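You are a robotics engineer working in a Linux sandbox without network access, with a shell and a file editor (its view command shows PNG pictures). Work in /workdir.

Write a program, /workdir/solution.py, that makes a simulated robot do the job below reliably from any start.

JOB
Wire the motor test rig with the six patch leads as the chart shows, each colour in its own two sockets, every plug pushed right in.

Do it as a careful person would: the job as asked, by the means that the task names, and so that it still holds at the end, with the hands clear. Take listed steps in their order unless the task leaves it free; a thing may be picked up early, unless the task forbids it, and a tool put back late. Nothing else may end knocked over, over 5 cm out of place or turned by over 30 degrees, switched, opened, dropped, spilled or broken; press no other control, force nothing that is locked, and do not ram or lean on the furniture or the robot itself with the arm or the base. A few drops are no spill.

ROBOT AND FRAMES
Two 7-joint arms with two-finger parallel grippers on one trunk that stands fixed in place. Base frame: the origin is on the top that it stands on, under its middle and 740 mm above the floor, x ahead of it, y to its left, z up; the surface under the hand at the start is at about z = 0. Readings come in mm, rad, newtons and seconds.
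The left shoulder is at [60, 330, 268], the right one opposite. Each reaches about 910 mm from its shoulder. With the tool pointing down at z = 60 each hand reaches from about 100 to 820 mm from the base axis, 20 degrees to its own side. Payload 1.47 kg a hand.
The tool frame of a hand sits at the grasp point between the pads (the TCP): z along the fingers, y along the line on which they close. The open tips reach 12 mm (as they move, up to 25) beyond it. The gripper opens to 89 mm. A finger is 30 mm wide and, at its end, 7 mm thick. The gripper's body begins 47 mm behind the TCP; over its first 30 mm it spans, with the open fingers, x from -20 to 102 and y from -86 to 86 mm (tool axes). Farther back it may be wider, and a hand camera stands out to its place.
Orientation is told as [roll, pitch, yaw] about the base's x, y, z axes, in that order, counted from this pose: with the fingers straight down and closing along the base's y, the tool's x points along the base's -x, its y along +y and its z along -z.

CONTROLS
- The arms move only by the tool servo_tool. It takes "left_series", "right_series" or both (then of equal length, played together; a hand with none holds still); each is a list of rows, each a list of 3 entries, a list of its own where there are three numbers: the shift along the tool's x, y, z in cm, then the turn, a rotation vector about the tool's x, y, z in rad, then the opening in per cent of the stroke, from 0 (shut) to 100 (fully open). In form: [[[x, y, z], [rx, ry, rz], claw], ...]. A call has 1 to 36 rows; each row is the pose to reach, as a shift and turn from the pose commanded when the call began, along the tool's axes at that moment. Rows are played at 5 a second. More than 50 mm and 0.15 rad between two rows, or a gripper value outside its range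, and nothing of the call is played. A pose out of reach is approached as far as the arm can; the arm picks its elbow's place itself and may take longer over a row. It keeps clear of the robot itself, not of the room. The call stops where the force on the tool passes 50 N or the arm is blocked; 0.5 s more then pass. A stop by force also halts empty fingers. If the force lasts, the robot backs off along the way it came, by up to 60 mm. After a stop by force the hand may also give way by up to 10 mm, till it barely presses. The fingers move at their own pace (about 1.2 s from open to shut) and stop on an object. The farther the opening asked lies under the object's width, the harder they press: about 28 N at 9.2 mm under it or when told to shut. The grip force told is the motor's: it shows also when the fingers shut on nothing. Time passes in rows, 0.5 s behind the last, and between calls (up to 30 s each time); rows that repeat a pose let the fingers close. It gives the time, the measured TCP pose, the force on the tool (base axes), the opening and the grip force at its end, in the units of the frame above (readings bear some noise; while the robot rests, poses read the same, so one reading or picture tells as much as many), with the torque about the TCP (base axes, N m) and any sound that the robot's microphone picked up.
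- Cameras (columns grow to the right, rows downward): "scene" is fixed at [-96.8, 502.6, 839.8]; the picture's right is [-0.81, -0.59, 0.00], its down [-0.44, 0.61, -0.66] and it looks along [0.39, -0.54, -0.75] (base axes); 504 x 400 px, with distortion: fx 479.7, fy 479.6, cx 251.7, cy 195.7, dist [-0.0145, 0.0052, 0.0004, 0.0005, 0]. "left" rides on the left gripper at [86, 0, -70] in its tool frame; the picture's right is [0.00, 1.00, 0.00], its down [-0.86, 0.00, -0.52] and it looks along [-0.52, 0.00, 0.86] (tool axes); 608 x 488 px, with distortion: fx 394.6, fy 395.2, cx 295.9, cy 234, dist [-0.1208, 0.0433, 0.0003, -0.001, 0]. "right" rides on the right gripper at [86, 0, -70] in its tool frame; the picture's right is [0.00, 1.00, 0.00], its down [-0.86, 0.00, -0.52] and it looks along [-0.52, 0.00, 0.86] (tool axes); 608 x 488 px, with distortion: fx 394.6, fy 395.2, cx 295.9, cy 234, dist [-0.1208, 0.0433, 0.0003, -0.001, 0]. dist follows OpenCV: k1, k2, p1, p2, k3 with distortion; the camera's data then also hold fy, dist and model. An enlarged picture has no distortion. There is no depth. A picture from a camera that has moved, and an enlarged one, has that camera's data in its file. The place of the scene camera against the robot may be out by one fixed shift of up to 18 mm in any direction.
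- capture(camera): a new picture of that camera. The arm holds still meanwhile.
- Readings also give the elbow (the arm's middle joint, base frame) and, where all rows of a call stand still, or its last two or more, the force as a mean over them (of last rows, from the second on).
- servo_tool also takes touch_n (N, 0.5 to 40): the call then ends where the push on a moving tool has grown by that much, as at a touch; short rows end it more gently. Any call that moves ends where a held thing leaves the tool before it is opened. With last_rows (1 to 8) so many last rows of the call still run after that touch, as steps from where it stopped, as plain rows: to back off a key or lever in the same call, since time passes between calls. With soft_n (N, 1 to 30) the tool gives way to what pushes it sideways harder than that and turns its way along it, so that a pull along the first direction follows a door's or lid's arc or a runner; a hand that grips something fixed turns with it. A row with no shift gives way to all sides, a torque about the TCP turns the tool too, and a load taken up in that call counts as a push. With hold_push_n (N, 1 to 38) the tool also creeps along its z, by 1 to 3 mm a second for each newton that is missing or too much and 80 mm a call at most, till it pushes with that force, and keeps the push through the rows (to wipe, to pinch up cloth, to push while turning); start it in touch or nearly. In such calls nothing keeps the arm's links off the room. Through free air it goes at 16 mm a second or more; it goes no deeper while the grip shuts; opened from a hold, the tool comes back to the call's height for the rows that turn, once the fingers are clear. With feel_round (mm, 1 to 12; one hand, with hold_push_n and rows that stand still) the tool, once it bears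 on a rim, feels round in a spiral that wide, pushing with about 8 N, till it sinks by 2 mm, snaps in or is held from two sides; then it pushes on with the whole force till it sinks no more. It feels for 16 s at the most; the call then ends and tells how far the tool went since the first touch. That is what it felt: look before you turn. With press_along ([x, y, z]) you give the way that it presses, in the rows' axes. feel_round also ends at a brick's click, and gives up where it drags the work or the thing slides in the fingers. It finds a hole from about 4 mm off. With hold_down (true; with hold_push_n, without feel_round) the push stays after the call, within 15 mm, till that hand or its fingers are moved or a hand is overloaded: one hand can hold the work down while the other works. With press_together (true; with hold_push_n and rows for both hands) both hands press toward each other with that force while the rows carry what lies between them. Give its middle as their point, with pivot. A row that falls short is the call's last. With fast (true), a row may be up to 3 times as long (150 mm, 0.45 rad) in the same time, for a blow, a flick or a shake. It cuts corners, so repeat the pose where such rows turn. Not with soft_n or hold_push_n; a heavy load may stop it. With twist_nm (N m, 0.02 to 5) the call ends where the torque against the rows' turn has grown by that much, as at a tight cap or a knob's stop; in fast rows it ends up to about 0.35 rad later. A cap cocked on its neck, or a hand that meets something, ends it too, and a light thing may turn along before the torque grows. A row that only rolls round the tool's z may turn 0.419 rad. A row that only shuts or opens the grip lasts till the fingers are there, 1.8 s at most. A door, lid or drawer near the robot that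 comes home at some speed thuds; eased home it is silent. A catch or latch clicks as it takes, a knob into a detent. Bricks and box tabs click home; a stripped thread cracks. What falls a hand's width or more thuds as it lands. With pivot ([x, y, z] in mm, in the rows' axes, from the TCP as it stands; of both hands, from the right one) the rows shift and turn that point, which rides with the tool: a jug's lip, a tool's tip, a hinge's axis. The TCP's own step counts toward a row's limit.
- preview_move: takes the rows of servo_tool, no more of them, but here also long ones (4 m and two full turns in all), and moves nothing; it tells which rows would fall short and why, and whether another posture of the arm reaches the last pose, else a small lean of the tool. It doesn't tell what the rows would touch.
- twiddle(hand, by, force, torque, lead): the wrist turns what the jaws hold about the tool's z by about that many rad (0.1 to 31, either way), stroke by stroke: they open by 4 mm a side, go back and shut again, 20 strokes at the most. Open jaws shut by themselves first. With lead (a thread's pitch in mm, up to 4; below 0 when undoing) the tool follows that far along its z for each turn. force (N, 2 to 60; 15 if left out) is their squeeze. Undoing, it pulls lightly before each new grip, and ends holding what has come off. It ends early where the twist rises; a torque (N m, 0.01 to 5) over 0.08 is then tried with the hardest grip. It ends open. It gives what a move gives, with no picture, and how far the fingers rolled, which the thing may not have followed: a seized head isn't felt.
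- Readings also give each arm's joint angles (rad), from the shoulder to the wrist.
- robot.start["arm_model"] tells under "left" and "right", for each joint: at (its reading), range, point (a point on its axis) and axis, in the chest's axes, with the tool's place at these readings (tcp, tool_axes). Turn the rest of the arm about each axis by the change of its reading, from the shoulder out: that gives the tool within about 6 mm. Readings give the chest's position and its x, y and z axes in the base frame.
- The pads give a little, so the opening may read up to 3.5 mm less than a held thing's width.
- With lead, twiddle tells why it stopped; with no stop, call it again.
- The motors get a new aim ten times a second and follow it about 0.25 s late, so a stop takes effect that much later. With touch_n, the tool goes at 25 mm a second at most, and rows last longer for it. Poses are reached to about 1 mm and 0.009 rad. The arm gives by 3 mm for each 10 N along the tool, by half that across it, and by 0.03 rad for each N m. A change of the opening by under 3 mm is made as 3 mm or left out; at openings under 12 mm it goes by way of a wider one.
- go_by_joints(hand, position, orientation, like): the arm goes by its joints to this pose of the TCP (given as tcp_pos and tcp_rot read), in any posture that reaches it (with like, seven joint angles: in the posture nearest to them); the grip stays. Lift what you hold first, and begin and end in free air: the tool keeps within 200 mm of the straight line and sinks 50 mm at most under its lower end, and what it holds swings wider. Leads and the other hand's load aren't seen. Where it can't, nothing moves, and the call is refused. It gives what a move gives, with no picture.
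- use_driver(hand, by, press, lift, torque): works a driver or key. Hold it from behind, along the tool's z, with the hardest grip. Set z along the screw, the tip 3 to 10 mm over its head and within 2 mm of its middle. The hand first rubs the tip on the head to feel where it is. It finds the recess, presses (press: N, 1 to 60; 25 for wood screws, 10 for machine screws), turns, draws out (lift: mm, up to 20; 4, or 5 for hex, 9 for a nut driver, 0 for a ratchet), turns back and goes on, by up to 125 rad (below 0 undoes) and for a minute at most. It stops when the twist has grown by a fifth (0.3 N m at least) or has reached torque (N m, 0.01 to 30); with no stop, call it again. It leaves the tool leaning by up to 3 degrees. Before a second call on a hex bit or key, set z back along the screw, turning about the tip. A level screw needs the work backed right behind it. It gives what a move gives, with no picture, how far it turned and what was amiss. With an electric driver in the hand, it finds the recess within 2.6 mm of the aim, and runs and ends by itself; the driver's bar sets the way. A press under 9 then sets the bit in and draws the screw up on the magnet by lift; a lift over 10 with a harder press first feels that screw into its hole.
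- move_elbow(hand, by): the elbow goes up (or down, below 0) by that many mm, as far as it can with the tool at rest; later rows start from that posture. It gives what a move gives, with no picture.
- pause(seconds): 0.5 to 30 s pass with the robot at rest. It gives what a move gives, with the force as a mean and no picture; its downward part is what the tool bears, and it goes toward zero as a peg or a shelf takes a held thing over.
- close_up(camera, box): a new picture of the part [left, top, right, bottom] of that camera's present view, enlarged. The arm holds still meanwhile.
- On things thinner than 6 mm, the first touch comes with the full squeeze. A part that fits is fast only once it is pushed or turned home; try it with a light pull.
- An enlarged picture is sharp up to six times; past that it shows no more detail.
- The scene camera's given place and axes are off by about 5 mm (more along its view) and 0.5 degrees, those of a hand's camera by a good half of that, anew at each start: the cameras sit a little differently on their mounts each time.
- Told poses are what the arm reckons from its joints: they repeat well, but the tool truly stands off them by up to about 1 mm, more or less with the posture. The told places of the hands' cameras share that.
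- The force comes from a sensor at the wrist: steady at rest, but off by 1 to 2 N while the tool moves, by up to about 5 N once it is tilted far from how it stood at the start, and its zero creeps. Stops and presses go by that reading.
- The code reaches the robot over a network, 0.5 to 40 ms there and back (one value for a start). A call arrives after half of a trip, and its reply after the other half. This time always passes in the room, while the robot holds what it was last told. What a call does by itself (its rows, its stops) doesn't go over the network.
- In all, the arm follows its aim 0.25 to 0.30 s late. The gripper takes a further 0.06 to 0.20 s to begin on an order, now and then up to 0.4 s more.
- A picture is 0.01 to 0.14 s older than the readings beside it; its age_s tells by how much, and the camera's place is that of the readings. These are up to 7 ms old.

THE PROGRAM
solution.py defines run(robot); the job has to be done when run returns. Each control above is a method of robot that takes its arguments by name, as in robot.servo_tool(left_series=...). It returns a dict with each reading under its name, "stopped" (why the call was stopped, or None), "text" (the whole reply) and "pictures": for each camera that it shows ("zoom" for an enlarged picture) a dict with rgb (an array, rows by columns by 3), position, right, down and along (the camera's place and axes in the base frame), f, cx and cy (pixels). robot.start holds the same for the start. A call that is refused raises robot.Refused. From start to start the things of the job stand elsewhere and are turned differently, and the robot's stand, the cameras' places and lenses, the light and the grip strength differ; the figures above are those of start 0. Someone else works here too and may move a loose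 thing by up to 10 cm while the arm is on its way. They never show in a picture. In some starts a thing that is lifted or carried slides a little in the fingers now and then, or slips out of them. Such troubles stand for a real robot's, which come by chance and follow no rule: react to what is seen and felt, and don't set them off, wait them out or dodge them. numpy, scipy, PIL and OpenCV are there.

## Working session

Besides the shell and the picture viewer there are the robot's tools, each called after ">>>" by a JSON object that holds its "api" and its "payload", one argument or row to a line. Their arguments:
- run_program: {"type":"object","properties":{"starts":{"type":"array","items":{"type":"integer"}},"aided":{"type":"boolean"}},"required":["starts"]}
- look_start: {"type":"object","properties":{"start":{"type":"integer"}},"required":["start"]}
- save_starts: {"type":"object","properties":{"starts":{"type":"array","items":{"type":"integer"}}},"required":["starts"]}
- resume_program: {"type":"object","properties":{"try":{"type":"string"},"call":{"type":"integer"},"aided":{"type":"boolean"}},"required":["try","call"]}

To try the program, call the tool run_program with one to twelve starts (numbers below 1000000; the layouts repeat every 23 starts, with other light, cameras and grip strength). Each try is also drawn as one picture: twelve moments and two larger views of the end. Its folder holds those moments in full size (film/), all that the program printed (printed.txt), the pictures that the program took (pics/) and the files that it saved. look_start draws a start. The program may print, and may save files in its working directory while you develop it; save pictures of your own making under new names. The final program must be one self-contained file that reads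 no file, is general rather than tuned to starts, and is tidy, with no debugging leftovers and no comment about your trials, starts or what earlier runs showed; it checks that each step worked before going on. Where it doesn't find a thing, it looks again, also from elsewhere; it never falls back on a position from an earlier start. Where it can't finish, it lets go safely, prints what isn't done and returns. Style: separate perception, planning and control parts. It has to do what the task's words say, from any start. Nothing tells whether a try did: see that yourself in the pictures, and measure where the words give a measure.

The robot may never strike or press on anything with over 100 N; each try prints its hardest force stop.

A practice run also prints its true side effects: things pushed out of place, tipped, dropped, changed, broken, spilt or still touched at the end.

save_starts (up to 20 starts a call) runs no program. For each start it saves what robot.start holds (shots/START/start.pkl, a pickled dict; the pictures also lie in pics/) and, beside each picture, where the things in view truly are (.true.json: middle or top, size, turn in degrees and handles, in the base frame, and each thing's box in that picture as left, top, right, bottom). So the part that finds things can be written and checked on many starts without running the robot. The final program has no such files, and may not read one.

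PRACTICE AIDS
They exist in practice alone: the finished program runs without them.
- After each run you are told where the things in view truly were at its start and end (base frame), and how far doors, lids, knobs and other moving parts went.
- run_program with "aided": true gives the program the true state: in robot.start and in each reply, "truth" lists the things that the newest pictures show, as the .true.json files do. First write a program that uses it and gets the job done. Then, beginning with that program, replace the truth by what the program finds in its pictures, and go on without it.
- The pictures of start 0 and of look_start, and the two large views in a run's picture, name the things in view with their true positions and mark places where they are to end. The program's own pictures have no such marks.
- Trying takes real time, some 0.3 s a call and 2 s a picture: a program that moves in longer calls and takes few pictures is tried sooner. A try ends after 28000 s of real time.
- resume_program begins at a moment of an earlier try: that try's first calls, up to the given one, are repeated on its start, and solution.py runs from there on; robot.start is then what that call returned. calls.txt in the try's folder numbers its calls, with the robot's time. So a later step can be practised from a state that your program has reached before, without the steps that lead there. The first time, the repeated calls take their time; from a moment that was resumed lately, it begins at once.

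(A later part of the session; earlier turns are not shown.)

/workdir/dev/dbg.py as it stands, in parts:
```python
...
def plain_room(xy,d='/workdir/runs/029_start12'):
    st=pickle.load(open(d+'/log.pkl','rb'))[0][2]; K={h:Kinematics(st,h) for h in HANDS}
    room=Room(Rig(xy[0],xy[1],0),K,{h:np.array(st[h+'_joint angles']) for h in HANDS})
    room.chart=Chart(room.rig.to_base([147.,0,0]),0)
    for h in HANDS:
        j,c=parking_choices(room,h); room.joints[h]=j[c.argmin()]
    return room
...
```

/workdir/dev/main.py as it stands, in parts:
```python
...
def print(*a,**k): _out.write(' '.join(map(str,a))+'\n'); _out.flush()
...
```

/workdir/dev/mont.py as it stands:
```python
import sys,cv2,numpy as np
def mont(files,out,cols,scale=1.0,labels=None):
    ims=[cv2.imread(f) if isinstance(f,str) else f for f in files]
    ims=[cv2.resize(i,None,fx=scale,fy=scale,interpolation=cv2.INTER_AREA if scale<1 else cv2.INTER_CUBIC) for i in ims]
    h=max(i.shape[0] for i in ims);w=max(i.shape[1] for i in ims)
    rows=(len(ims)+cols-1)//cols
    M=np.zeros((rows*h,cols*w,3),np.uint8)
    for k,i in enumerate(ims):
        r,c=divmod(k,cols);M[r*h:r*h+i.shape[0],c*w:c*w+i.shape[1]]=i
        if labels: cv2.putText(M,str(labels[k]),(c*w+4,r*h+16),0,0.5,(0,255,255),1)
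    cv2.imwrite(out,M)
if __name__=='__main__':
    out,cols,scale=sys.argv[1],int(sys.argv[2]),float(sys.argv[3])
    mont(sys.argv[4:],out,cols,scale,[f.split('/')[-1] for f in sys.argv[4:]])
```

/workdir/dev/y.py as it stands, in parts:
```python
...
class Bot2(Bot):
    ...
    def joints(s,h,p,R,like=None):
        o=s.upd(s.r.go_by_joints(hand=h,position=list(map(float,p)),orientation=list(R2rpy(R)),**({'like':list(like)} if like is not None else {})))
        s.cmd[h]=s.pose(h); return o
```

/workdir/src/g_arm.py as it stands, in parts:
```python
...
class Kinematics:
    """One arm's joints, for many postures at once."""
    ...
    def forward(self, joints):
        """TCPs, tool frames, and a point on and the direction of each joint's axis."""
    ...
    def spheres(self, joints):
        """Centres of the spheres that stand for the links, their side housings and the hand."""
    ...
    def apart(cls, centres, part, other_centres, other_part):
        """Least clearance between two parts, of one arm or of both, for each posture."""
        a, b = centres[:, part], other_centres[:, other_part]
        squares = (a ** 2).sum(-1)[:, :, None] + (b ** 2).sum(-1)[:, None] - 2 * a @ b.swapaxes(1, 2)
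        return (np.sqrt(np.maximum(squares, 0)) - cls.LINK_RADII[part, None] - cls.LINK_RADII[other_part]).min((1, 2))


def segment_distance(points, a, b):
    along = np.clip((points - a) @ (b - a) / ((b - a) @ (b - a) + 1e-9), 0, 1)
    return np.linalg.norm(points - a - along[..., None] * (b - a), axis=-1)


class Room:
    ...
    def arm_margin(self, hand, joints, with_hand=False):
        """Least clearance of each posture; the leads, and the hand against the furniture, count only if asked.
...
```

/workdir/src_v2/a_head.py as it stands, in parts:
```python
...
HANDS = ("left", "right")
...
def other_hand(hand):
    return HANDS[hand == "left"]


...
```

```bash
cd /workdir/dev; cat > gb3.py <<'E'
from dbg import *
rows=[]
for d in sorted(glob.glob('/workdir/runs/03[2-9]_start*')+glob.glob('/workdir/runs/04*_start*')):
    if not os.path.exists(d+'/log.pkl') or not os.path.exists(d+'/cal2.pkl'): continue
    log=pickle.load(open(d+'/log.pkl','rb')); place=pickle.load(open(d+'/cal2.pkl','rb'))[0]
    K={h:Kinematics(log[0][2],h) for h in HANDS}; q={}; op={}
    for i,(n,kw,o) in enumerate(log):
        if n=='go_by_joints' and 'like' in kw:
            h=kw['hand']; ref=isinstance(o,str)
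            rows.append(dict(run=d.split('/')[-1],i=i,hand=h,a=q[h],like=np.array(kw['like']),e=None if ref else np.array(o[h+'_joint angles']),other=q[other_hand(h)],place=place,txt=o if ref else o['stopped'],op=op[h],pose=np.r_[kw['position'],kw['orientation']]))
        if not isinstance(o,str):
            for h in HANDS:
                if h+'_joint angles' in o: q[h]=np.array(o[h+'_joint angles']); op[h]=o[h+'_opening']
pickle.dump(rows,open('/tmp/gb.pkl','wb')); print(len(rows))
E
python3 gb3.py; cat > gb4.py <<'E'
from dbg import *
rows=pickle.load(open('/tmp/gb.pkl','rb')); room=plain_room((330,-15)); K=room.kinematics
print(K['left'].limits.T, K['right'].limits.T)
for r in rows:
    k=K[r['hand']]; path=np.linspace(r['a'],r['like'],21); t=k.forward(path)[0]
    r['sink']=min(t[0,2],t[-1,2])-t[:,2].min(); r['dev']=segment_distance(t,t[0],t[-1]).max()
    r['off']=np.inf if r['e'] is None else np.abs(r['e']-r['like']).max()
    c=k.spheres(path); o=K[other_hand(r['hand'])].spheres(r['other'][None])
    r['arms']=k.apart(c,k.WHOLE,o,k.WHOLE).min(); r['self']=min(k.apart(c,k.WRIST_AND_HAND,c,k.UPPER_ARM).min(),k.apart(c,k.HAND,c,k.FOREARM).min())
pickle.dump(rows,open('/tmp/gb2.pkl','wb'))
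off=np.array([r['off'] for r in rows]); print('n',len(off),'ref',np.isinf(off).sum(),'>.3',((off>.3)&np.isfinite(off)).sum(),'>1',((off>1)&np.isfinite(off)).sum())
for key,edges in (('sink',[-1,1,10,20,30,40,50,60,80,500]),('dev',[-1,50,100,150,180,200,250,900]),('arms',[-100,20,30,40,60,100,900]),('self',[-100,10,20,30,40,60,100,900])):
    v=np.array([r[key] for r in rows]); print(key,[(b,int(((v>a)&(v<=b)).sum()),int(((v>a)&(v<=b)&(off>.3)&np.isfinite(off)).sum()),int(((v>a)&(v<=b)&np.isinf(off)).sum())) for a,b in zip(edges,edges[1:])])
for j in range(7):
    v=np.array([r['like'][j] for r in rows]); edges=np.arange(-3.2,3.3,0.4); print(j,[(round(b,1),int(((v>a)&(v<=b)).sum()),int(((v>a)&(v<=b)&(off>.3)).sum())) for a,b in zip(edges,edges[1:]) if ((v>a)&(v<=b)).any()])
E
python3 gb4.py | sed 's/np.float64//g'
```

```text
4508
[[-3.05 -2.02 -3.05 -0.05 -3.05 -1.66 -3.05]
 [ 3.05  2.06  3.05  3.16  3.05  3.11  3.05]] [[-3.05 -2.02 -3.05 -0.05 -3.05 -1.66 -3.05]
 [ 3.05  2.06  3.05  3.16  3.05  3.11  3.05]]
n 4508 ref 176 >.3 26 >1 7
sink [(1, 3972, 24, 175), (10, 415, 2, 0), (20, 71, 0, 0), (30, 22, 0, 0), (40, 8, 0, 0), (50, 10, 0, 0), (60, 3, 0, 0), (80, 4, 0, 0), (500, 3, 0, 1)]
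dev [(50, 3597, 9, 169), (100, 538, 11, 3), (150, 218, 4, 1), (180, 60, 1, 1), (200, 25, 0, 0), (250, 53, 1, 2), (900, 17, 0, 0)]
arms [(20, 6, 0, 0), (30, 34, 0, 14), (40, 123, 2, 30), (60, 395, 9, 30), (100, 508, 5, 25), (900, 3442, 10, 77)]
self [(10, 5, 0, 0), (20, 31, 0, 11), (30, 126, 0, 50), (40, 129, 0, 19), (60, 269, 0, 0), (100, 940, 4, 12), (900, 3008, 22, 84)]
0 [((-2.0), 1, 0), ((-1.6), 35, 0), ((-1.2), 109, 0), ((-0.8), 520, 0), ((-0.4), 529, 2), ((-0.0), 830, 17), ((0.4), 989, 12), ((0.8), 870, 142), ((1.2), 242, 7), ((1.6), 135, 12), ((2.0), 113, 10), ((2.4), 61, 0), ((2.8), 61, 0), ((3.2), 13, 0)]
1 [((-1.2), 2, 1), ((-0.8), 896, 112), ((-0.4), 2017, 2), ((-0.0), 888, 1), ((0.4), 426, 36), ((0.8), 214, 43), ((1.2), 65, 7)]
2 [((-2.8), 1, 0), ((-2.4), 3, 1), ((-2.0), 2, 0), ((-1.6), 19, 0), ((-1.2), 64, 0), ((-0.8), 182, 6), ((-0.4), 285, 1), ((-0.0), 546, 2), ((0.4), 1453, 31), ((0.8), 1031, 17), ((1.2), 663, 129), ((1.6), 147, 15), ((2.0), 44, 0), ((2.4), 50, 0), ((2.8), 18, 0)]
3 [((0.8), 11, 0), ((1.2), 99, 7), ((1.6), 706, 13), ((2.0), 423, 60), ((2.4), 983, 26), ((2.8), 1619, 4), ((3.2), 667, 92)]
4 [((-2.8), 1, 0), ((-2.4), 5, 0), ((-2.0), 179, 80), ((-1.6), 33, 1), ((-1.2), 54, 5), ((-0.8), 241, 55), ((-0.4), 401, 9), ((-0.0), 967, 7), ((0.4), 1606, 16), ((0.8), 632, 21), ((1.2), 248, 5), ((1.6), 91, 3), ((2.0), 40, 0), ((2.4), 6, 0), ((2.8), 4, 0)]
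5 [((-1.2), 9, 1), ((-0.8), 10, 1), ((-0.4), 6, 0), ((-0.0), 13, 1), ((0.4), 292, 83), ((0.8), 401, 18), ((1.2), 1098, 7), ((1.6), 1415, 43), ((2.0), 1189, 47), ((2.4), 66, 1), ((2.8), 9, 0)]
6 [((-2.8), 38, 1), ((-2.4), 219, 4), ((-2.0), 307, 2), ((-1.6), 409, 61), ((-1.2), 205, 2), ((-0.8), 192, 2), ((-0.4), 220, 6), ((-0.0), 224, 3), ((0.4), 215, 4), ((0.8), 337, 0), ((1.2), 418, 1), ((1.6), 537, 82), ((2.0), 388, 20), ((2.4), 491, 5), ((2.8), 262, 2), ((3.2), 46, 7)]
```

```bash
cd /workdir/dev; cat > gb5.py <<'E'
from dbg import *
rows=pickle.load(open('/tmp/gb2.pkl','rb'))
for r in rows:
    if .3<r['off']<np.inf:
        room=plain_room(r['place'][:2]); room.joints[other_hand(r['hand'])]=r['other']; k=room.kinematics[r['hand']]
        m=room.arm_margin(r['hand'],np.linspace(r['a'],r['e'],11),True).min(); ml=room.arm_margin(r['hand'],r['like'][None],True)[0]
        print(r['run'][1:].replace('_start','_'),r['i'],r['hand'][0],'a',r['a'].round(1),'L',r['like'].round(1),'e',r['e'].round(1),'off%.1f mL %.0f mpath %.0f'%(r['off'],ml,m),'S' if r['txt'] else '')
last=None
print('refused')
for r in rows:
    if np.isinf(r['off']):
        key=(r['run'],tuple(r['a'].round(1)))
        if key!=last: print(r['run'][1:].replace('_start','_'),r['i'],r['hand'][0],'a',r['a'].round(1),'L',r['like'].round(1),'arms%.0f self%.0f'%(r['arms'],r['self']),r['txt'][:30])
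        last=key
E
python3 gb5.py | tr -s ' '
```

```text
32_12 47 r a [ 0.7 0.2 -1.4 2.3 0.4 1.6 2.9] L [ 1.9 1.2 -2.7 2. 0.8 1.9 2.5] e [ 2.3 1. -2.7 2. 0.6 1.7 2.7] off0.4 mL 41 mpath 37 
32_6 5 l a [ 0.6 -0.1 0.3 2.2 0. 1.1 -2.2] L [ 1.4 0. -0.3 2.1 0.1 1.1 -0.5] e [ 1. 0. 0.1 2.1 0.1 1.1 -0.5] off0.4 mL 121 mpath 103 
33_6 6 l a [ 0.6 -0.1 0.3 2.2 0. 1.1 -2.2] L [ 1.4 0. -0.3 2.1 0.1 1.1 -0.5] e [ 0.9 0. 0.1 2.1 0.1 1.1 -0.5] off0.5 mL 121 mpath 103 
34_1 109 r a [ 0.5 -0.9 0.4 2. 0.1 1.6 -2.4] L [ 0.4 -1.1 0.5 2.3 0.3 1.2 -2.9] e [ 0.7 -1. 0.4 2.3 -0. 1.2 -2.6] off0.3 mL -44 mpath -13 
34_1 439 l a [-0.9 -0.5 -0. 1.5 -0. 1.9 0.9] L [-0.6 -1.2 0.2 2.3 1.1 1.8 2.3] e [-0.1 -1.1 0.1 2.4 0.8 1.4 2.5] off0.5 mL -63 mpath -44 
34_1 1052 l a [-1. -0.4 0. 1.5 0. 1.9 -2. ] L [ 0.1 -1. 0.1 1.9 0. 1.3 -2.5] e [-0.4 -0.4 0.3 1.1 -2.8 -1.5 0.4] off3.0 mL -14 mpath 18 
34_1 1053 l a [-0.4 -0.4 0.3 1.1 -2.8 -1.5 0.4] L [ 0.1 -0.9 0.2 1.8 -1.5 -0.1 -1.1] e [ 0.8 0.8 2.8 1.5 -0.3 -1.6 0.4] off2.6 mL -8 mpath -56 
34_1 1055 l a [ 0.9 -0.2 1.5 1.3 -0.6 0.1 -0.5] L [ 1. -1.1 0.5 1.2 -0.8 1.4 -1.3] e [ 1.4 -0.8 0.8 1.1 -1.4 1.7 -1.1] off0.6 mL -20 mpath 22 
34_1 1151 l a [ 1. 0.1 0.1 2.4 -0.5 0.6 1.5] L [-0.7 -0.4 0. 1.6 -0.1 1.8 1.5] e [ 0.8 -0.1 -0. 2.2 -0.3 0.8 1.4] off1.5 mL 126 mpath 23 S
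34_11 627 r a [-0.6 -0.4 -0. 1.5 -0. 1.9 -2. ] L [ 0.2 -1. 0.7 1.9 -0.2 1.6 -2.5] e [ 1. -0.6 0.5 1.9 -0.7 1.9 -2. ] off0.8 mL -14 mpath 7 
34_11 782 r a [-0.3 -0.5 0. 1.5 0. 1.9 1.3] L [-0.3 -1.1 0.3 2.3 0.9 1.6 2.1] e [ 0.1 -1. 0.2 2.3 0.6 1.4 2.4] off0.5 mL -56 mpath -35 
34_14 442 l a [-0.8 -0.5 -0. 1.5 -0. 1.9 -2. ] L [ 0.2 -1.2 0.3 2. -0.1 1.7 -2.6] e [ 0.7 -1. 0.2 2. -0.4 1.9 -2.2] off0.5 mL -64 mpath -30 
34_14 458 l a [ 0.8 -1.1 0.3 2.4 -0.1 1.2 -2.6] L [ 0.8 -1.1 0.5 2.6 -1. 1. -0.9] e [ 1.3 -0.9 0.3 2.5 -1.2 1.4 -0.7] off0.5 mL -20 mpath -53 
34_2 977 l a [-0.9 -0.5 -0. 1.5 -0. 1.9 1.1] L [-0.3 -1.1 0.3 2.3 0.9 1.6 2.1] e [ 0.1 -1. 0.2 2.3 0.6 1.4 2.4] off0.5 mL -56 mpath -34 
34_20 462 l a [-0.9 -0.4 -0. 1.5 -0. 1.9 0.8] L [-0.2 -1.2 0.3 2.3 0.9 1.6 2.2] e [ 0.3 -1.1 0.2 2.4 0.6 1.3 2.5] off0.5 mL -66 mpath -43 
34_20 496 r a [-0.6 -0.5 -0. 1.5 -0. 1.9 -1.6] L [ 0. -1. 0.5 1.8 0.2 1.7 -2. ] e [ 0.5 -0.8 0.5 1.8 -0.1 1.7 -1.7] off0.5 mL -27 mpath 24 
34_20 781 r a [-0.8 -0.5 -0. 1.5 -0. 1.9 -2. ] L [ 0.7 -1.1 0.1 2.1 -0.1 1.6 -2. ] e [-0.1 -0.6 0.2 1.6 -2.8 -1.6 0.7] off3.2 mL -38 mpath -28 
34_20 783 r a [ 0.4 -0.9 0.3 1.8 -2.7 -0.9 0.3] L [ 1.4 -1. 0.1 2.3 -1.6 0.4 -0.6] e [ 0.5 -1.1 0.2 2. -1.9 -0.4 0.2] off0.9 mL -37 mpath -47 
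34_3 800 l a [-0.9 -0.4 0. 1.5 0. 1.9 1.1] L [-0.2 -1.2 0.2 2.4 0.8 1.6 2.2] e [ 0.3 -1.1 0.1 2.4 0.5 1.3 2.4] off0.5 mL -67 mpath -55 
34_5 111 r a [ 0. -0.5 -0. 1.5 -0. 1.9 2. ] L [ 0.2 -1.2 0.1 2.4 0.6 1.4 2.4] e [ 0.4 -1. 0. 2.2 0.3 1.4 2.5] off0.3 mL -67 mpath -22 S
34_5 503 r a [ 0. -0.4 -0. 1.5 -0. 1.9 -0.7] L [ 0.4 -1. 0.5 1.4 -0.3 1.8 -1.2] e [ 0.8 -0.8 0.6 1.4 -0.7 2. -0.9] off0.4 mL -31 mpath 19 
34_5 1149 l a [ 1.9 -1. -1.3 2.7 -1. 1.2 -1.8] L [ 0.6 -0.8 -0.6 1.8 -0.2 1.5 -1.7] e [ 1.6 -1. -1.1 2.5 -0.8 1.2 -1.8] off1.0 mL 14 mpath 13 S
34_9 140 r a [ 0. -0.5 0. 1.5 -0. 1.9 1.7] L [ 0.4 -1.2 0.4 2.4 0.3 1.1 2.9] e [ 1.3 -0.4 0.2 1.9 2.5 -1.3 0.6] off2.4 mL -54 mpath -97 
34_9 141 r a [ 1.3 -0.4 0.2 1.9 2.5 -1.3 0.6] L [ 0.1 -0.9 0.2 1.6 1.6 -1.2 0.4] e [ 0.5 -0.8 0.3 1.6 1.3 -1.5 0.3] off0.4 mL -5 mpath 17 
34_9 142 r a [ 0.5 -0.8 0.3 1.6 1.3 -1.5 0.3] L [ 0. -1. 0.2 2. 1.1 0.2 1.5] e [ 1.2 -0.7 0.1 1.6 1.8 -0.8 0.2] off1.3 mL -20 mpath 17 
35_2 740 r a [ 0.1 -0.5 0.1 2.4 -0.9 0.2 1.2] L [-0.3 0.5 0.4 2.2 -1.8 -1.4 0.4] e [-1.3 0.5 1.7 2.2 0.3 0.7 -0.9] off2.2 mL 50 mpath -44 S
refused
32_0 72 l a [-0.4 -0.8 1. 2.8 0.4 0.8 1.2] L [-0.4 -1.1 1. 3. 0.7 0.8 2. ] arms296 self67 it found no way there; nothing
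32_0 74 l a [-0.4 -0.9 1. 2.9 0.6 0.8 1.6] L [-0.4 -1.1 1. 3. 0.7 0.8 2. ] arms295 self67 it found no way there; nothing
32_0 76 l a [-0.4 -1. 1. 2.9 0.6 0.8 1.8] L [-0.4 -1.1 1. 3. 0.7 0.8 2. ] arms296 self67 it found no way there; nothing
32_0 78 l a [-0.4 -1. 1. 2.9 0.7 0.8 1.9] L [-0.4 -1.1 1. 3. 0.7 0.8 2. ] arms296 self67 it found no way there; nothing
32_0 80 l a [-0.4 -1. 1. 3. 0.7 0.8 1.9] L [-0.4 -1.1 1. 3. 0.7 0.8 2. ] arms296 self67 it found no way there; nothing
32_0 82 l a [-0.4 -1. 1. 3. 0.7 0.8 2. ] L [-0.4 -1.1 1. 3. 0.7 0.8 2. ] arms296 self67 it found no way there; nothing
34_1 617 r a [ 0.3 0.1 1.1 1.6 -0.9 1.8 -1.6] L [ 0.4 0.6 1.3 1.6 -1. 1.7 -1.8] arms34 self164 it found no way there; nothing
34_1 619 r a [ 0.4 0.3 1.1 1.6 -0.9 1.7 -1.7] L [ 0.4 0.6 1.3 1.6 -1. 1.7 -1.8] arms33 self172 it found no way there; nothing
34_1 637 r a [ 0.4 0.4 1.1 1.5 -1.2 1.6 -2.1] L [ 0.4 0.6 1.3 1.6 -1. 1.7 -1.8] arms31 self178 it found no way there; nothing
34_1 639 r a [ 0.5 0.5 1.2 1.5 -1.1 1.6 -1.9] L [ 0.4 0.6 1.3 1.6 -1. 1.7 -1.8] arms31 self178 it found no way there; nothing
34_1 642 r a [ 0.5 0.5 1.2 1.6 -1.1 1.6 -1.9] L [ 0.4 0.6 1.3 1.6 -1. 1.7 -1.8] arms31 self178 it found no way there; nothing
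34_1 645 r a [ 0.5 0.5 1.2 1.6 -1. 1.6 -1.9] L [ 0.4 0.6 1.3 1.6 -1. 1.7 -1.8] arms32 self178 it found no way there; nothing
34_1 664 r a [ 0.6 0. 0.7 1.5 -1.1 1.6 -2. ] L [ 0.4 0.6 1.3 1.6 -1. 1.7 -1.8] arms32 self178 it found no way there; nothing
34_1 666 r a [ 0.6 0.3 1. 1.5 -1.1 1.6 -1.9] L [ 0.4 0.6 1.3 1.6 -1. 1.7 -1.8] arms32 self178 it found no way there; nothing
34_1 669 r a [ 0.6 0.4 1. 1.6 -1. 1.6 -1.8] L [ 0.4 0.6 1.3 1.6 -1. 1.7 -1.8] arms32 self178 it found no way there; nothing
34_1 687 r a [ 0.4 0.3 1.1 1.6 -1.2 1.5 -1.8] L [ 0.4 0.6 1.3 1.6 -1. 1.7 -1.8] arms30 self178 it found no way there; nothing
34_1 690 r a [ 0.5 0.4 1.1 1.6 -1.2 1.5 -1.8] L [ 0.4 0.6 1.3 1.6 -1. 1.7 -1.8] arms29 self178 it found no way there; nothing
34_10 53 r a [ 1.9 0.6 -1. 1.3 0.1 1.9 2.6] L [ 1.8 1. -1. 1.1 0.3 2. 2.8] arms63 self109 it found no way there; nothing
34_10 55 r a [ 1.8 0.8 -0.9 1.2 0.2 1.9 2.7] L [ 1.8 1. -1. 1.1 0.3 2. 2.8] arms63 self109 it found no way there; nothing
34_10 57 r a [ 1.8 0.9 -0.9 1.2 0.2 1.9 2.8] L [ 1.8 1. -1. 1.1 0.3 2. 2.8] arms63 self109 it found no way there; nothing
34_10 308 l a [-0.9 -0.5 0. 1.5 0. 1.9 1.1] L [0.2 0.5 0.8 1.5 0.3 1.4 0.9] arms87 self154 it found no way there; nothing
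34_14 460 l a [ 0.7 -1.1 0.8 2.9 -2. 0.5 0.9] L [ 0.5 -1.2 0.9 3. -2.2 0.3 1.3] arms79 self30 it found no way there; nothing
34_14 462 l a [ 0.7 -1.1 0.8 3. -2.1 0.5 1.1] L [ 0.5 -1.2 0.9 3. -2.2 0.3 1.3] arms98 self30 it found no way there; nothing
34_14 464 l a [ 0.7 -1.1 0.8 3. -2.1 0.4 1.2] L [ 0.5 -1.2 0.9 3. -2.2 0.3 1.3] arms112 self28 it found no way there; nothing
34_14 506 l a [ 0.7 -0.9 0.6 2.9 -1. 1. -0.2] L [ 0.6 -1.2 0.9 3. -2.2 0.3 1.4] arms86 self24 it found no way there; nothing
34_14 508 l a [ 0.6 -1. 0.8 3. -1.6 0.6 0.6] L [ 0.6 -1.2 0.9 3. -2.2 0.3 1.4] arms85 self24 it found no way there; nothing
34_14 510 l a [ 0.6 -1.1 0.8 3. -1.9 0.5 1. ] L [ 0.6 -1.2 0.9 3. -2.2 0.3 1.4] arms97 self23 it found no way there; nothing
34_14 512 l a [ 0.6 -1.1 0.8 3. -2.1 0.4 1.1] L [ 0.6 -1.2 0.9 3. -2.2 0.3 1.4] arms110 self23 it found no way there; nothing
34_14 514 l a [ 0.6 -1.1 0.8 3. -2.1 0.4 1.2] L [ 0.6 -1.2 0.9 3. -2.2 0.3 1.4] arms116 self23 it found no way there; nothing
34_14 520 l a [ 0.7 -1.1 0.8 3. -2.1 0.4 1.2] L [ 0.6 -1.2 0.9 3. -2.2 0.3 1.4] arms123 self21 it found no way there; nothing
34_14 550 l a [ 0.1 -1. 0.8 2.8 -1.2 0.9 1.5] L [ 0.5 -1.2 0.9 3. -2.2 0.3 1.4] arms41 self32 it found no way there; nothing
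34_14 552 l a [ 0.3 -1.1 0.8 2.9 -1.7 0.6 1.4] L [ 0.5 -1.2 0.9 3. -2.2 0.3 1.4] arms68 self32 it found no way there; nothing
34_14 554 l a [ 0.5 -1.1 0.8 2.9 -1.9 0.5 1.3] L [ 0.5 -1.2 0.9 3. -2.2 0.3 1.4] arms82 self32 it found no way there; nothing
34_14 556 l a [ 0.6 -1.1 0.8 3. -2.1 0.4 1.3] L [ 0.5 -1.2 0.9 3. -2.2 0.3 1.4] arms98 self30 it found no way there; nothing
34_14 562 l a [ 0.6 -1.1 0.8 3. -2.1 0.4 1.2] L [ 0.5 -1.2 0.9 3. -2.2 0.3 1.4] arms119 self24 it found no way there; nothing
34_14 564 l a [ 0.6 -1.1 0.8 3. -2.1 0.3 1.2] L [ 0.5 -1.2 0.9 3. -2.2 0.3 1.4] arms121 self24 it found no way there; nothing
34_14 594 l a [ 0.3 -1.1 0.7 2.8 -1.1 0.9 1.6] L [ 0.5 -1.2 0.9 3. -2.2 0.3 1.4] arms52 self31 it found no way there; nothing
34_14 596 l a [ 0.5 -1.1 0.8 2.9 -1.7 0.6 1.5] L [ 0.5 -1.2 0.9 3. -2.2 0.3 1.4] arms68 self31 it found no way there; nothing
34_14 598 l a [ 0.6 -1.1 0.8 2.9 -1.9 0.5 1.4] L [ 0.5 -1.2 0.9 3. -2.2 0.3 1.4] arms82 self31 it found no way there; nothing
34_14 600 l a [ 0.6 -1.1 0.8 3. -2. 0.4 1.3] L [ 0.5 -1.2 0.9 3. -2.2 0.3 1.4] arms99 self29 it found no way there; nothing
34_14 602 l a [ 0.6 -1.1 0.8 3. -2.1 0.4 1.3] L [ 0.5 -1.2 0.9 3. -2.2 0.3 1.4] arms111 self25 it found no way there; nothing
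34_14 606 l a [ 0.6 -1.1 0.8 3. -2.2 0.4 1.3] L [ 0.5 -1.2 0.9 3. -2.2 0.3 1.4] arms120 self22 it found no way there; nothing
34_14 610 l a [ 0.6 -1.1 0.8 3. -2.2 0.4 1.2] L [ 0.5 -1.2 0.9 3. -2.2 0.3 1.4] arms122 self22 it found no way there; nothing
34_14 640 l a [ 0.8 -0.9 0.7 2.9 -1.7 0.6 0.3] L [ 0.6 -1.2 0.9 3. -2.2 0.3 1.4] arms112 self27 it found no way there; nothing
34_14 642 l a [ 0.7 -1. 0.8 3. -1.9 0.5 0.8] L [ 0.6 -1.2 0.9 3. -2.2 0.3 1.4] arms115 self27 it found no way there; nothing
34_14 644 l a [ 0.7 -1.1 0.8 3. -2. 0.4 1.1] L [ 0.6 -1.2 0.9 3. -2.2 0.3 1.4] arms121 self24 it found no way there; nothing
34_14 646 l a [ 0.7 -1.1 0.8 3. -2.1 0.4 1.2] L [ 0.6 -1.2 0.9 3. -2.2 0.3 1.4] arms124 self21 it found no way there; nothing
34_14 685 l a [ 0.4 -1.1 0.8 2.9 -2. 0.4 1.4] L [ 0.5 -1.2 0.9 3. -2.2 0.2 1.3] arms89 self35 it found no way there; nothing
34_14 687 l a [ 0.4 -1.2 0.9 2.9 -2.1 0.3 1.4] L [ 0.5 -1.2 0.9 3. -2.2 0.2 1.3] arms101 self35 it found no way there; nothing
34_14 689 l a [ 0.5 -1.2 0.9 3. -2.2 0.2 1.4] L [ 0.5 -1.2 0.9 3. -2.2 0.2 1.3] arms110 self35 it found no way there; nothing
34_14 729 l a [ 0.4 -1.1 0.5 2.9 -1.6 0.8 1.4] L [ 0.5 -1.2 0.9 3. -2.2 0.2 1.3] arms55 self33 it found no way there; nothing
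34_14 731 l a [ 0.4 -1.1 0.7 2.9 -1.9 0.5 1.4] L [ 0.5 -1.2 0.9 3. -2.2 0.2 1.3] arms69 self33 it found no way there; nothing
34_14 733 l a [ 0.5 -1.1 0.7 3. -2. 0.4 1.3] L [ 0.5 -1.2 0.9 3. -2.2 0.2 1.3] arms84 self31 it found no way there; nothing
34_14 735 l a [ 0.6 -1.1 0.8 3. -2.1 0.4 1.3] L [ 0.5 -1.2 0.9 3. -2.2 0.2 1.3] arms100 self26 it found no way there; nothing
34_14 737 l a [ 0.6 -1.1 0.8 3. -2.1 0.4 1.2] L [ 0.5 -1.2 0.9 3. -2.2 0.2 1.3] arms111 self24 it found no way there; nothing
34_14 775 l a [ 0.6 -1.1 0.8 3. -2. 0.4 1.1] L [ 0.5 -1.2 0.9 3. -2.1 0.3 1.4] arms117 self24 it found no way there; nothing
34_14 777 l a [ 0.5 -1.2 0.9 3. -2.1 0.3 1.3] L [ 0.5 -1.2 0.9 3. -2.1 0.3 1.4] arms120 self29 it found no way there; nothing
34_14 779 l a [ 0.6 -1.1 0.9 3. -2.1 0.3 1.3] L [ 0.5 -1.2 0.9 3. -2.1 0.3 1.4] arms122 self24 it found no way there; nothing
34_14 781 l a [ 0.6 -1.1 0.8 3. -2.1 0.4 1.3] L [ 0.5 -1.2 0.9 3. -2.1 0.3 1.4] arms123 self21 it found no way there; nothing
34_15 929 l a [-0.8 -0.4 -0. 1.5 -0. 1.9 -1.8] L [ 0.8 -0.5 0.5 2.7 0.4 0.2 -2.8] arms98 self149 it found no way there; nothing
34_2 600 r a [ 1. -0.1 0.3 2.1 -0.6 1.8 0.5] L [ 1.7 0.4 0.1 2. -1.3 1.9 -0.5] arms56 self151 it found no way there; nothing
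34_2 602 r a [ 1.3 0.2 0.3 2. -0.9 1.9 -0. ] L [ 1.7 0.4 0.1 2. -1.3 1.9 -0.5] arms56 self151 it found no way there; nothing
34_2 605 r a [ 1.3 0.2 0.3 2. -1. 1.9 -0.2] L [ 1.7 0.4 0.1 2. -1.3 1.9 -0.5] arms55 self151 it found no way there; nothing
35_2 1149 l a [ 0.5 -0.7 0.1 2.4 1.3 1.9 -1.7] L [ 0.6 -0.6 0.7 1.9 -0.3 1.5 -1.9] arms58 self152 it found no way there; nothing
35_4 120 l a [-0.7 -0.6 0.4 2.1 1. 1.9 1.7] L [0.1 0.5 0. 2.4 1.6 2. 0. ] arms144 self142 it found no way there; nothing
35_4 122 l a [-0.3 -0. 0.3 2.3 1.3 1.9 0.9] L [0.1 0.5 0. 2.4 1.6 2. 0. ] arms173 self142 it found no way there; nothing
35_5 591 r a [ 0. -0.4 -0. 1.5 0. 1.9 0.1] L [1.2 0.2 0.1 2. 0.4 0.8 1.7] arms56 self153 it found no way there; nothing
35_5 593 r a [ 0.6 -0.1 0.1 1.8 0.2 1.3 0.9] L [1.2 0.2 0.1 2. 0.4 0.8 1.7] arms56 self203 it found no way there; nothing
35_5 595 r a [0.7 0. 0.3 1.9 0.3 1.1 1.3] L [1.2 0.2 0.1 2. 0.4 0.8 1.7] arms56 self220 it found no way there; nothing
35_5 597 r a [1. 0.1 0.2 2. 0.4 0.9 1.5] L [1.2 0.2 0.1 2. 0.4 0.8 1.7] arms56 self225 it found no way there; nothing
35_5 599 r a [1.1 0.2 0.2 2. 0.4 0.9 1.6] L [1.2 0.2 0.1 2. 0.4 0.8 1.7] arms56 self228 it found no way there; nothing
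35_5 601 r a [1.1 0.2 0.2 2. 0.4 0.8 1.7] L [1.2 0.2 0.1 2. 0.4 0.8 1.7] arms56 self229 it found no way there; nothing
```

```bash
cd /workdir/dev; cat > gb6.py <<'E'
from dbg import *
rows=pickle.load(open('/tmp/gb2.pkl','rb')); room=plain_room((330,-15)); K=room.kinematics; R=Kinematics.LINK_RADII
def table(r,j):
    k=K[r['hand']]; c=k.spheres(j[None])[0]; o=K[other_hand(r['hand'])].spheres(r['other'][None])[0]
    t=np.linalg.norm(c[:,None]-o,axis=-1)-R[:,None]-R
    caps=room.POST+room.columns[other_hand(r['hand'])]+room.columns[r['hand']]
    s=np.stack([segment_distance(c,np.array(a,float),np.array(b,float))-rad-R for a,b,rad in caps],1)
    own=np.linalg.norm(c[:,None]-c,axis=-1)-R[:,None]-R
    return np.hstack([t,s,own])
ok=np.array([table(r,r['e']) for r in rows if r['e'] is not None and not r['txt']]); lo=ok.min(0); p1=np.percentile(ok,0.3,axis=0)
names=['o%d'%i for i in range(21)]+['post%d'%i for i in range(4)]+['ocol','obox','col','box']+['s%d'%i for i in range(21)]
seen=set()
for r in rows:
    if r['off']>1 and not (r['e'] is not None and r['txt'] and r['i']!=740):
        key=(r['run'],tuple(r['like'].round(1)[:3]))
        if key in seen or r['like'][1]<-0.95: continue
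        seen.add(key); t=table(r,r['like']); x=(t-lo); x[t>110]=999
        idx=np.argsort(x.ravel())[:5]
        print(r['run'],r['i'],r['hand'][0],'REF' if r['e'] is None else 'MIS',r['like'].round(1),'dev%.0f sink%.0f'%(r['dev'],r['sink']),[(int(i//50),names[i%50],round(t.ravel()[i]),round(lo.ravel()[i])) for i in idx])
E
python3 gb6.py | tr -s ' '
```

```text
034_start1 617 r REF [ 0.4 0.6 1.3 1.6 -1. 1.7 -1.8] dev17 sink0 [(14, 'o3', 66, 92), (17, 'o3', 66, 90), (15, 'o3', 69, 90), (7, 'o9', 82, 99), (12, 'o5', 34, 51)]
034_start1 620 r REF [ 0.4 0.5 1.2 1.6 -1. 1.7 -1.7] dev1 sink0 [(17, 'o3', 84, 90), (12, 'o5', 44, 51), (13, 'o5', 80, 82), (12, 'o8', 89, 91), (10, 'o8', 78, 80)]
034_start1 621 r REF [ 0.4 0.4 1.2 1.6 -1. 1.7 -1.7] dev0 sink0 [(20, 's20', -68, -68), (19, 's19', -68, -68), (17, 's17', -60, -60), (18, 's18', -48, -48), (1, 's1', -132, -132)]
034_start1 622 r REF [ 0.6 0.4 1. 1.6 -0.8 1.5 -1.9] dev3 sink0 [(10, 'o5', 62, 88), (14, 'o3', 66, 92), (12, 'o5', 27, 51), (17, 'o3', 66, 90), (9, 'o5', 92, 113)]
034_start1 623 r REF [ 0.5 0.4 1. 1.6 -0.9 1.6 -1.8] dev1 sink0 [(12, 'o5', 42, 51), (17, 'o3', 83, 90), (12, 'o8', 88, 91), (10, 'o8', 76, 80), (10, 'o5', 84, 88)]
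034_start1 624 r REF [ 0.5 0.4 1.1 1.6 -0.9 1.7 -1.7] dev0 sink0 [(20, 's20', -68, -68), (19, 's19', -68, -68), (17, 's17', -60, -60), (18, 's18', -48, -48), (1, 's1', -132, -132)]
034_start1 625 r REF [ 0.8 0.4 0.8 1.7 -0.8 1.4 -1.9] dev2 sink0 [(10, 'o5', 55, 88), (9, 'o5', 85, 113), (12, 'o5', 23, 51), (14, 'o3', 66, 92), (17, 'o3', 66, 90)]
034_start1 626 r REF [ 0.6 0.4 0.9 1.6 -0.9 1.6 -1.8] dev1 sink0 [(12, 'o5', 40, 51), (17, 'o3', 82, 90), (10, 'o5', 80, 88), (10, 'o8', 74, 80), (12, 'o8', 86, 91)]
034_start1 628 r REF [ 0.8 0.3 0.6 1.7 -0.7 1.4 -1.9] dev2 sink0 [(10, 'o5', 52, 88), (9, 'o5', 82, 113), (12, 'o5', 21, 51), (10, 'o7', 109, 135), (14, 'o3', 66, 92)]
034_start1 629 r REF [ 0.6 0.3 0.9 1.6 -0.8 1.6 -1.8] dev1 sink0 [(12, 'o5', 38, 51), (10, 'o5', 77, 88), (17, 'o3', 81, 90), (10, 'o8', 72, 80), (9, 'o5', 107, 113)]
034_start1 630 r REF [ 0.5 0.3 1. 1.6 -0.9 1.6 -1.8] dev0 sink0 [(12, 'o5', 48, 51), (12, 'o8', 91, 91), (20, 's20', -68, -68), (19, 's19', -68, -68), (1, 's1', -132, -132)]
034_start1 640 r REF [ 0.4 0.6 1.2 1.6 -1.1 1.6 -1.8] dev1 sink0 [(7, 'o9', 96, 99), (6, 'o9', 99, 102), (17, 'o3', 87, 90), (10, 'o9', 96, 98), (20, 'o17', 32, 33)]
034_start1 643 r REF [ 0.5 0.6 1.2 1.6 -1.1 1.6 -1.8] dev0 sink0 [(17, 'o3', 81, 90), (7, 'o9', 92, 99), (6, 'o9', 97, 102), (12, 'o5', 45, 51), (10, 'o9', 93, 98)]
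034_start1 649 r REF [ 0.5 0.5 1.1 1.6 -0.9 1.6 -1.9] dev0 sink0 [(10, 'o5', 73, 88), (17, 'o3', 76, 90), (12, 'o5', 37, 51), (14, 'o3', 79, 92), (9, 'o5', 101, 113)]
034_start1 652 r REF [ 0.6 0.5 1. 1.6 -0.9 1.5 -1.9] dev1 sink0 [(10, 'o5', 66, 88), (9, 'o5', 94, 113), (14, 'o3', 74, 92), (12, 'o5', 33, 51), (17, 'o3', 75, 90)]
034_start1 655 r REF [ 0.7 0.4 0.9 1.6 -0.9 1.5 -1.9] dev1 sink0 [(10, 'o5', 62, 88), (9, 'o5', 89, 113), (14, 'o3', 71, 92), (12, 'o5', 31, 51), (10, 'o8', 63, 80)]
034_start1 679 r REF [ 0.7 0.4 0.8 1.6 -0.9 1.5 -1.9] dev1 sink0 [(10, 'o5', 71, 88), (9, 'o5', 99, 113), (12, 'o5', 36, 51), (10, 'o8', 71, 80), (17, 'o3', 83, 90)]
034_start1 1053 l MIS [ 0.1 -0.9 0.2 1.8 -1.5 -0.1 -1.1] dev108 sink0 [(20, 's20', -68, -68), (19, 's19', -68, -68), (17, 's17', -60, -60), (18, 's18', -48, -48), (16, 's16', -108, -108)]
034_start10 53 r REF [ 1.8 1. -1. 1.1 0.3 2. 2.8] dev7 sink0 [(12, 'o0', 67, 88), (12, 'ocol', 83, 104), (9, 'o3', 94, 112), (10, 'o3', 79, 95), (8, 'o4', 110, 121)]
034_start10 60 r REF [ 1.8 1. -0.9 1.2 0.3 2. 2.8] dev0 sink0 [(12, 'o0', 78, 88), (12, 'ocol', 94, 104), (9, 'o3', 103, 112), (10, 'o3', 87, 95), (9, 'o4', 84, 88)]
034_start10 61 r REF [ 1.8 0.9 -0.9 1.2 0.2 2. 2.8] dev0 sink0 [(12, 'o0', 83, 88), (12, 'ocol', 99, 104), (9, 'o3', 107, 112), (10, 'o3', 91, 95), (9, 'o4', 86, 88)]
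034_start10 308 l REF [0.2 0.5 0.8 1.5 0.3 1.4 0.9] dev244 sink0 [(20, 's20', -68, -68), (19, 's19', -68, -68), (17, 's17', -60, -60), (18, 's18', -48, -48), (1, 's1', -132, -132)]
034_start15 929 l REF [ 0.8 -0.5 0.5 2.7 0.4 0.2 -2.8] dev249 sink0 [(20, 's20', -68, -68), (19, 's19', -68, -68), (17, 's17', -60, -60), (18, 's18', -48, -48), (1, 's1', -132, -132)]
034_start2 600 r REF [ 1.7 0.4 0.1 2. -1.3 1.9 -0.5] dev27 sink0 [(14, 'o0', 65, 94), (14, 'ocol', 81, 107), (9, 'post2', 31, 46), (13, 'ocol', 80, 87), (13, 'o0', 64, 71)]
034_start2 603 r REF [ 1.5 0.3 0.2 2. -1.1 1.9 -0.3] dev2 sink0 [(11, 'o3', 76, 90), (13, 'o0', 59, 71), (13, 'ocol', 75, 87), (14, 'o0', 92, 94), (11, 'o4', 95, 96)]
034_start2 607 r REF [ 1.4 0.3 0.2 2. -1.1 1.9 -0.3] dev0 sink0 [(11, 'o3', 78, 90), (13, 'o0', 61, 71), (13, 'ocol', 77, 87), (11, 'o4', 94, 96), (20, 's20', -68, -68)]
035_start2 740 r MIS [-0.3 0.5 0.4 2.2 -1.8 -1.4 0.4] dev105 sink8 [(20, 's20', -68, -68), (19, 's19', -68, -68), (17, 's17', -60, -60), (18, 's18', -48, -48), (14, 's14', -92, -92)]
035_start2 1149 l REF [ 0.6 -0.6 0.7 1.9 -0.3 1.5 -1.9] dev106 sink100 [(20, 's20', -68, -68), (19, 's19', -68, -68), (17, 's17', -60, -60), (18, 's18', -48, -48), (14, 's14', -92, -92)]
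035_start4 120 l REF [0.1 0.5 0. 2.4 1.6 2. 0. ] dev26 sink0 [(20, 's20', -68, -68), (19, 's19', -68, -68), (17, 's17', -60, -60), (18, 's18', -48, -48), (16, 's16', -108, -108)]
035_start5 591 r REF [1.2 0.2 0.1 2. 0.4 0.8 1.7] dev171 sink0 [(18, 'ocol', 75, 78), (16, 'o0', 56, 57), (16, 'ocol', 63, 65), (19, 'o0', 99, 99), (17, 's17', -60, -60)]
```

```bash
cd /workdir/dev; cat > gb7.py <<'E'
from dbg import *
room=plain_room((330,-15)); K=room.kinematics; R=Kinematics.LINK_RADII
Q=[];S=[]
for d in sorted(glob.glob('/workdir/runs/03[2-9]_start*')):
    if not os.path.exists(d+'/log.pkl'): continue
    log=pickle.load(open(d+'/log.pkl','rb')); q={}
    for i,(n,kw,o) in enumerate(log):
        if isinstance(o,str): continue
        for h in HANDS:
            if h+'_joint angles' in o: q[h]=np.array(o[h+'_joint angles'])
        if n in('servo_tool','go_by_joints'):
            Q.append(np.r_[q['left'],q['right']]); t=o['text']
            extra=[l for l in t.split('\n') if any(w in l for w in ('short','itself','other arm','reach','limit'))]
            if extra: S.append((d.split('/')[-1],i,len(Q)-1,extra))
Q=np.array(Q); a=K['left'].spheres(Q[:,:7]); b=K['right'].spheres(Q[:,7:])
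T=np.linalg.norm(a[:,:,None]-b[:,None],axis=-1)-R[:,None]-R
G=[range(0,3),range(3,5),range(5,8),range(8,11),range(11,14),range(14,16),range(16,18),range(18,21)]
lo=np.minimum(T.min(0),T.min(0).T)
print(np.array([[lo[np.ix_(g,h)].min() for h in G] for g in G]).round())
seen=set()
for d,i,k,e in S:
    j=np.unravel_index(T[k].argmin(),T[k].shape)
    if (d,i//30) not in seen: print(d,i,e[0][:150],[int(x) for x in j],round(T[k].min()))
    seen.add((d,i//30))
E
python3 gb7.py
```

```text
[[367. 249.  76.  25.  32.  50.  37.  33.]
 [249. 269. 111.  42.  55.  90.  63. 111.]
 [ 76. 111.  95.  41.  18.  24.  38.  63.]
 [ 25.  42.  41.  67.  16.  36.  19.  47.]
 [ 32.  55.  18.  16.  44.  37.  17.  41.]
 [ 50.  90.  24.  36.  37.  48.  17.  11.]
 [ 37.  63.  38.  19.  17.  17.  26.  13.]
 [ 33. 111.  63.  47.  41.  11.  13.   5.]]
034_start11 1021 stopped in row 1 (right hand): the force on the tool passed its limit at 50 N (the readings are from after the stop); the commanded pose is now the me [6, 13] 310
034_start11 1085 stopped in row 1 (right hand): the force on the tool passed its limit at 50 N (the readings are from after the stop); the commanded pose is now the me [6, 13] 305
034_start14 1009 stopped in row 1 (right hand): the force on the tool passed its limit at 50 N (the readings are from after the stop); the commanded pose is now the me [6, 5] 337
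034_start18 793 right hand out of reach, approached as far as the arm can: row 4 (row 4: the arm would meet the robot's body; short by 4.0 mm and 0.0 rad) [4, 13] 351
034_start2 1080 stopped in row 1 (right hand): the force on the tool passed its limit at 50 N (the readings are from after the stop); the commanded pose is now the me [0, 17] 359
034_start3 530 left hand out of reach, approached as far as the arm can: row 5 (row 5: the arm is stretched; short by 7.0 mm and 0.105 rad) [7, 1] 114
034_start4 203 stopped in row 1 (right hand): the force on the tool passed its limit at 50 N (the readings are from after the stop); the commanded pose is now the me [6, 9] 314
034_start4 226 stopped in row 1 (right hand): the force on the tool passed its limit at 50 N (the readings are from after the stop); the commanded pose is now the me [6, 9] 313
034_start4 293 stopped in row 1 (right hand): the force on the tool passed its limit at 50 N (the readings are from after the stop); the commanded pose is now the me [6, 9] 330
034_start4 321 stopped in row 1 (right hand): the force on the tool passed its limit at 50 N (the readings are from after the stop); the commanded pose is now the me [6, 9] 312
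034_start4 386 stopped in row 1 (right hand): the force on the tool passed its limit at 50 N (the readings are from after the stop); the commanded pose is now the me [6, 9] 326
034_start4 414 stopped in row 1 (right hand): the force on the tool passed its limit at 50 N (the readings are from after the stop); the commanded pose is now the me [6, 13] 331
034_start4 472 stopped in row 1 (right hand): the force on the tool passed its limit at 50 N (the readings are from after the stop); the commanded pose is now the me [6, 9] 329
034_start4 498 stopped in row 1 (right hand): the force on the tool passed its limit at 50 N (the readings are from after the stop); the commanded pose is now the me [6, 9] 313
034_start4 558 stopped in row 1 (right hand): the force on the tool passed its limit at 50 N (the readings are from after the stop); the commanded pose is now the me [6, 9] 327
034_start4 586 stopped in row 1 (right hand): the force on the tool passed its limit at 50 N (the readings are from after the stop); the commanded pose is now the me [6, 9] 328
034_start4 648 stopped in row 1 (right hand): the force on the tool passed its limit at 50 N (the readings are from after the stop); the commanded pose is now the me [6, 9] 289
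034_start4 757 stopped in row 1 (right hand): the force on the tool passed its limit at 50 N (the readings are from after the stop); the commanded pose is now the me [6, 13] 334
034_start4 816 stopped in row 1 (right hand): the force on the tool passed its limit at 50 N (the readings are from after the stop); the commanded pose is now the me [0, 17] 302
034_start4 937 stopped in row 1 (right hand): the force on the tool passed its limit at 50 N (the readings are from after the stop); the commanded pose is now the me [0, 17] 303
034_start4 1016 stopped in row 1 (right hand): the force on the tool passed its limit at 50 N (the readings are from after the stop); the commanded pose is now the me [6, 9] 296
034_start4 1109 stopped in row 1 (right hand): the force on the tool passed its limit at 50 N (the readings are from after the stop); the commanded pose is now the me [6, 13] 333
034_start4 1137 stopped in row 1 (right hand): the force on the tool passed its limit at 50 N (the readings are from after the stop); the commanded pose is now the me [6, 13] 333
034_start4 1141 stopped in row 1 (right hand): the force on the tool passed its limit at 50 N (the readings are from after the stop); the commanded pose is now the me [6, 13] 333
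034_start4 1201 stopped in row 1 (right hand): the force on the tool passed its limit at 50 N (the readings are from after the stop); the commanded pose is now the me [0, 17] 288
034_start4 1312 stopped in row 1 (right hand): the force on the tool passed its limit at 50 N (the readings are from after the stop); the commanded pose is now the me [0, 17] 303
034_start5 914 stopped in row 1 (left hand): the force on the tool passed its limit at 50 N (the readings are from after the stop); the commanded pose is now the mea [11, 1] 298
034_start5 991 stopped in row 1 (left hand): the force on the tool passed its limit at 50 N (the readings are from after the stop); the commanded pose is now the mea [11, 1] 315
034_start5 1023 stopped in row 1 (left hand): the force on the tool passed its limit at 50 N (the readings are from after the stop); the commanded pose is now the mea [11, 1] 296
034_start5 1088 stopped in row 1 (left hand): the force on the tool passed its limit at 50 N (the readings are from after the stop); the commanded pose is now the mea [11, 1] 322
034_start5 1111 stopped in row 1 (left hand): the force on the tool passed its limit at 50 N (the readings are from after the stop); the commanded pose is now the mea [11, 1] 323
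035_start5 833 right hand out of reach, approached as far as the arm can: row 6 (row 6: the arm would meet the other arm; short by 3.0 mm and 0.0 rad) [0, 15] 60
035_start5 840 right hand out of reach, approached as far as the arm can: row 1 (row 1: the arm would meet the other arm; short by 22.0 mm and 0.017 rad) [0, 15] 60
```

```bash
cd /workdir; python3 dev/mont.py view/a.png 1 1 runs/035_start2/d035* runs/035_start2/d040* runs/035_start2/d041* runs/035_start2/d045* runs/035_start2/d066*
```

```text
(no output)
```

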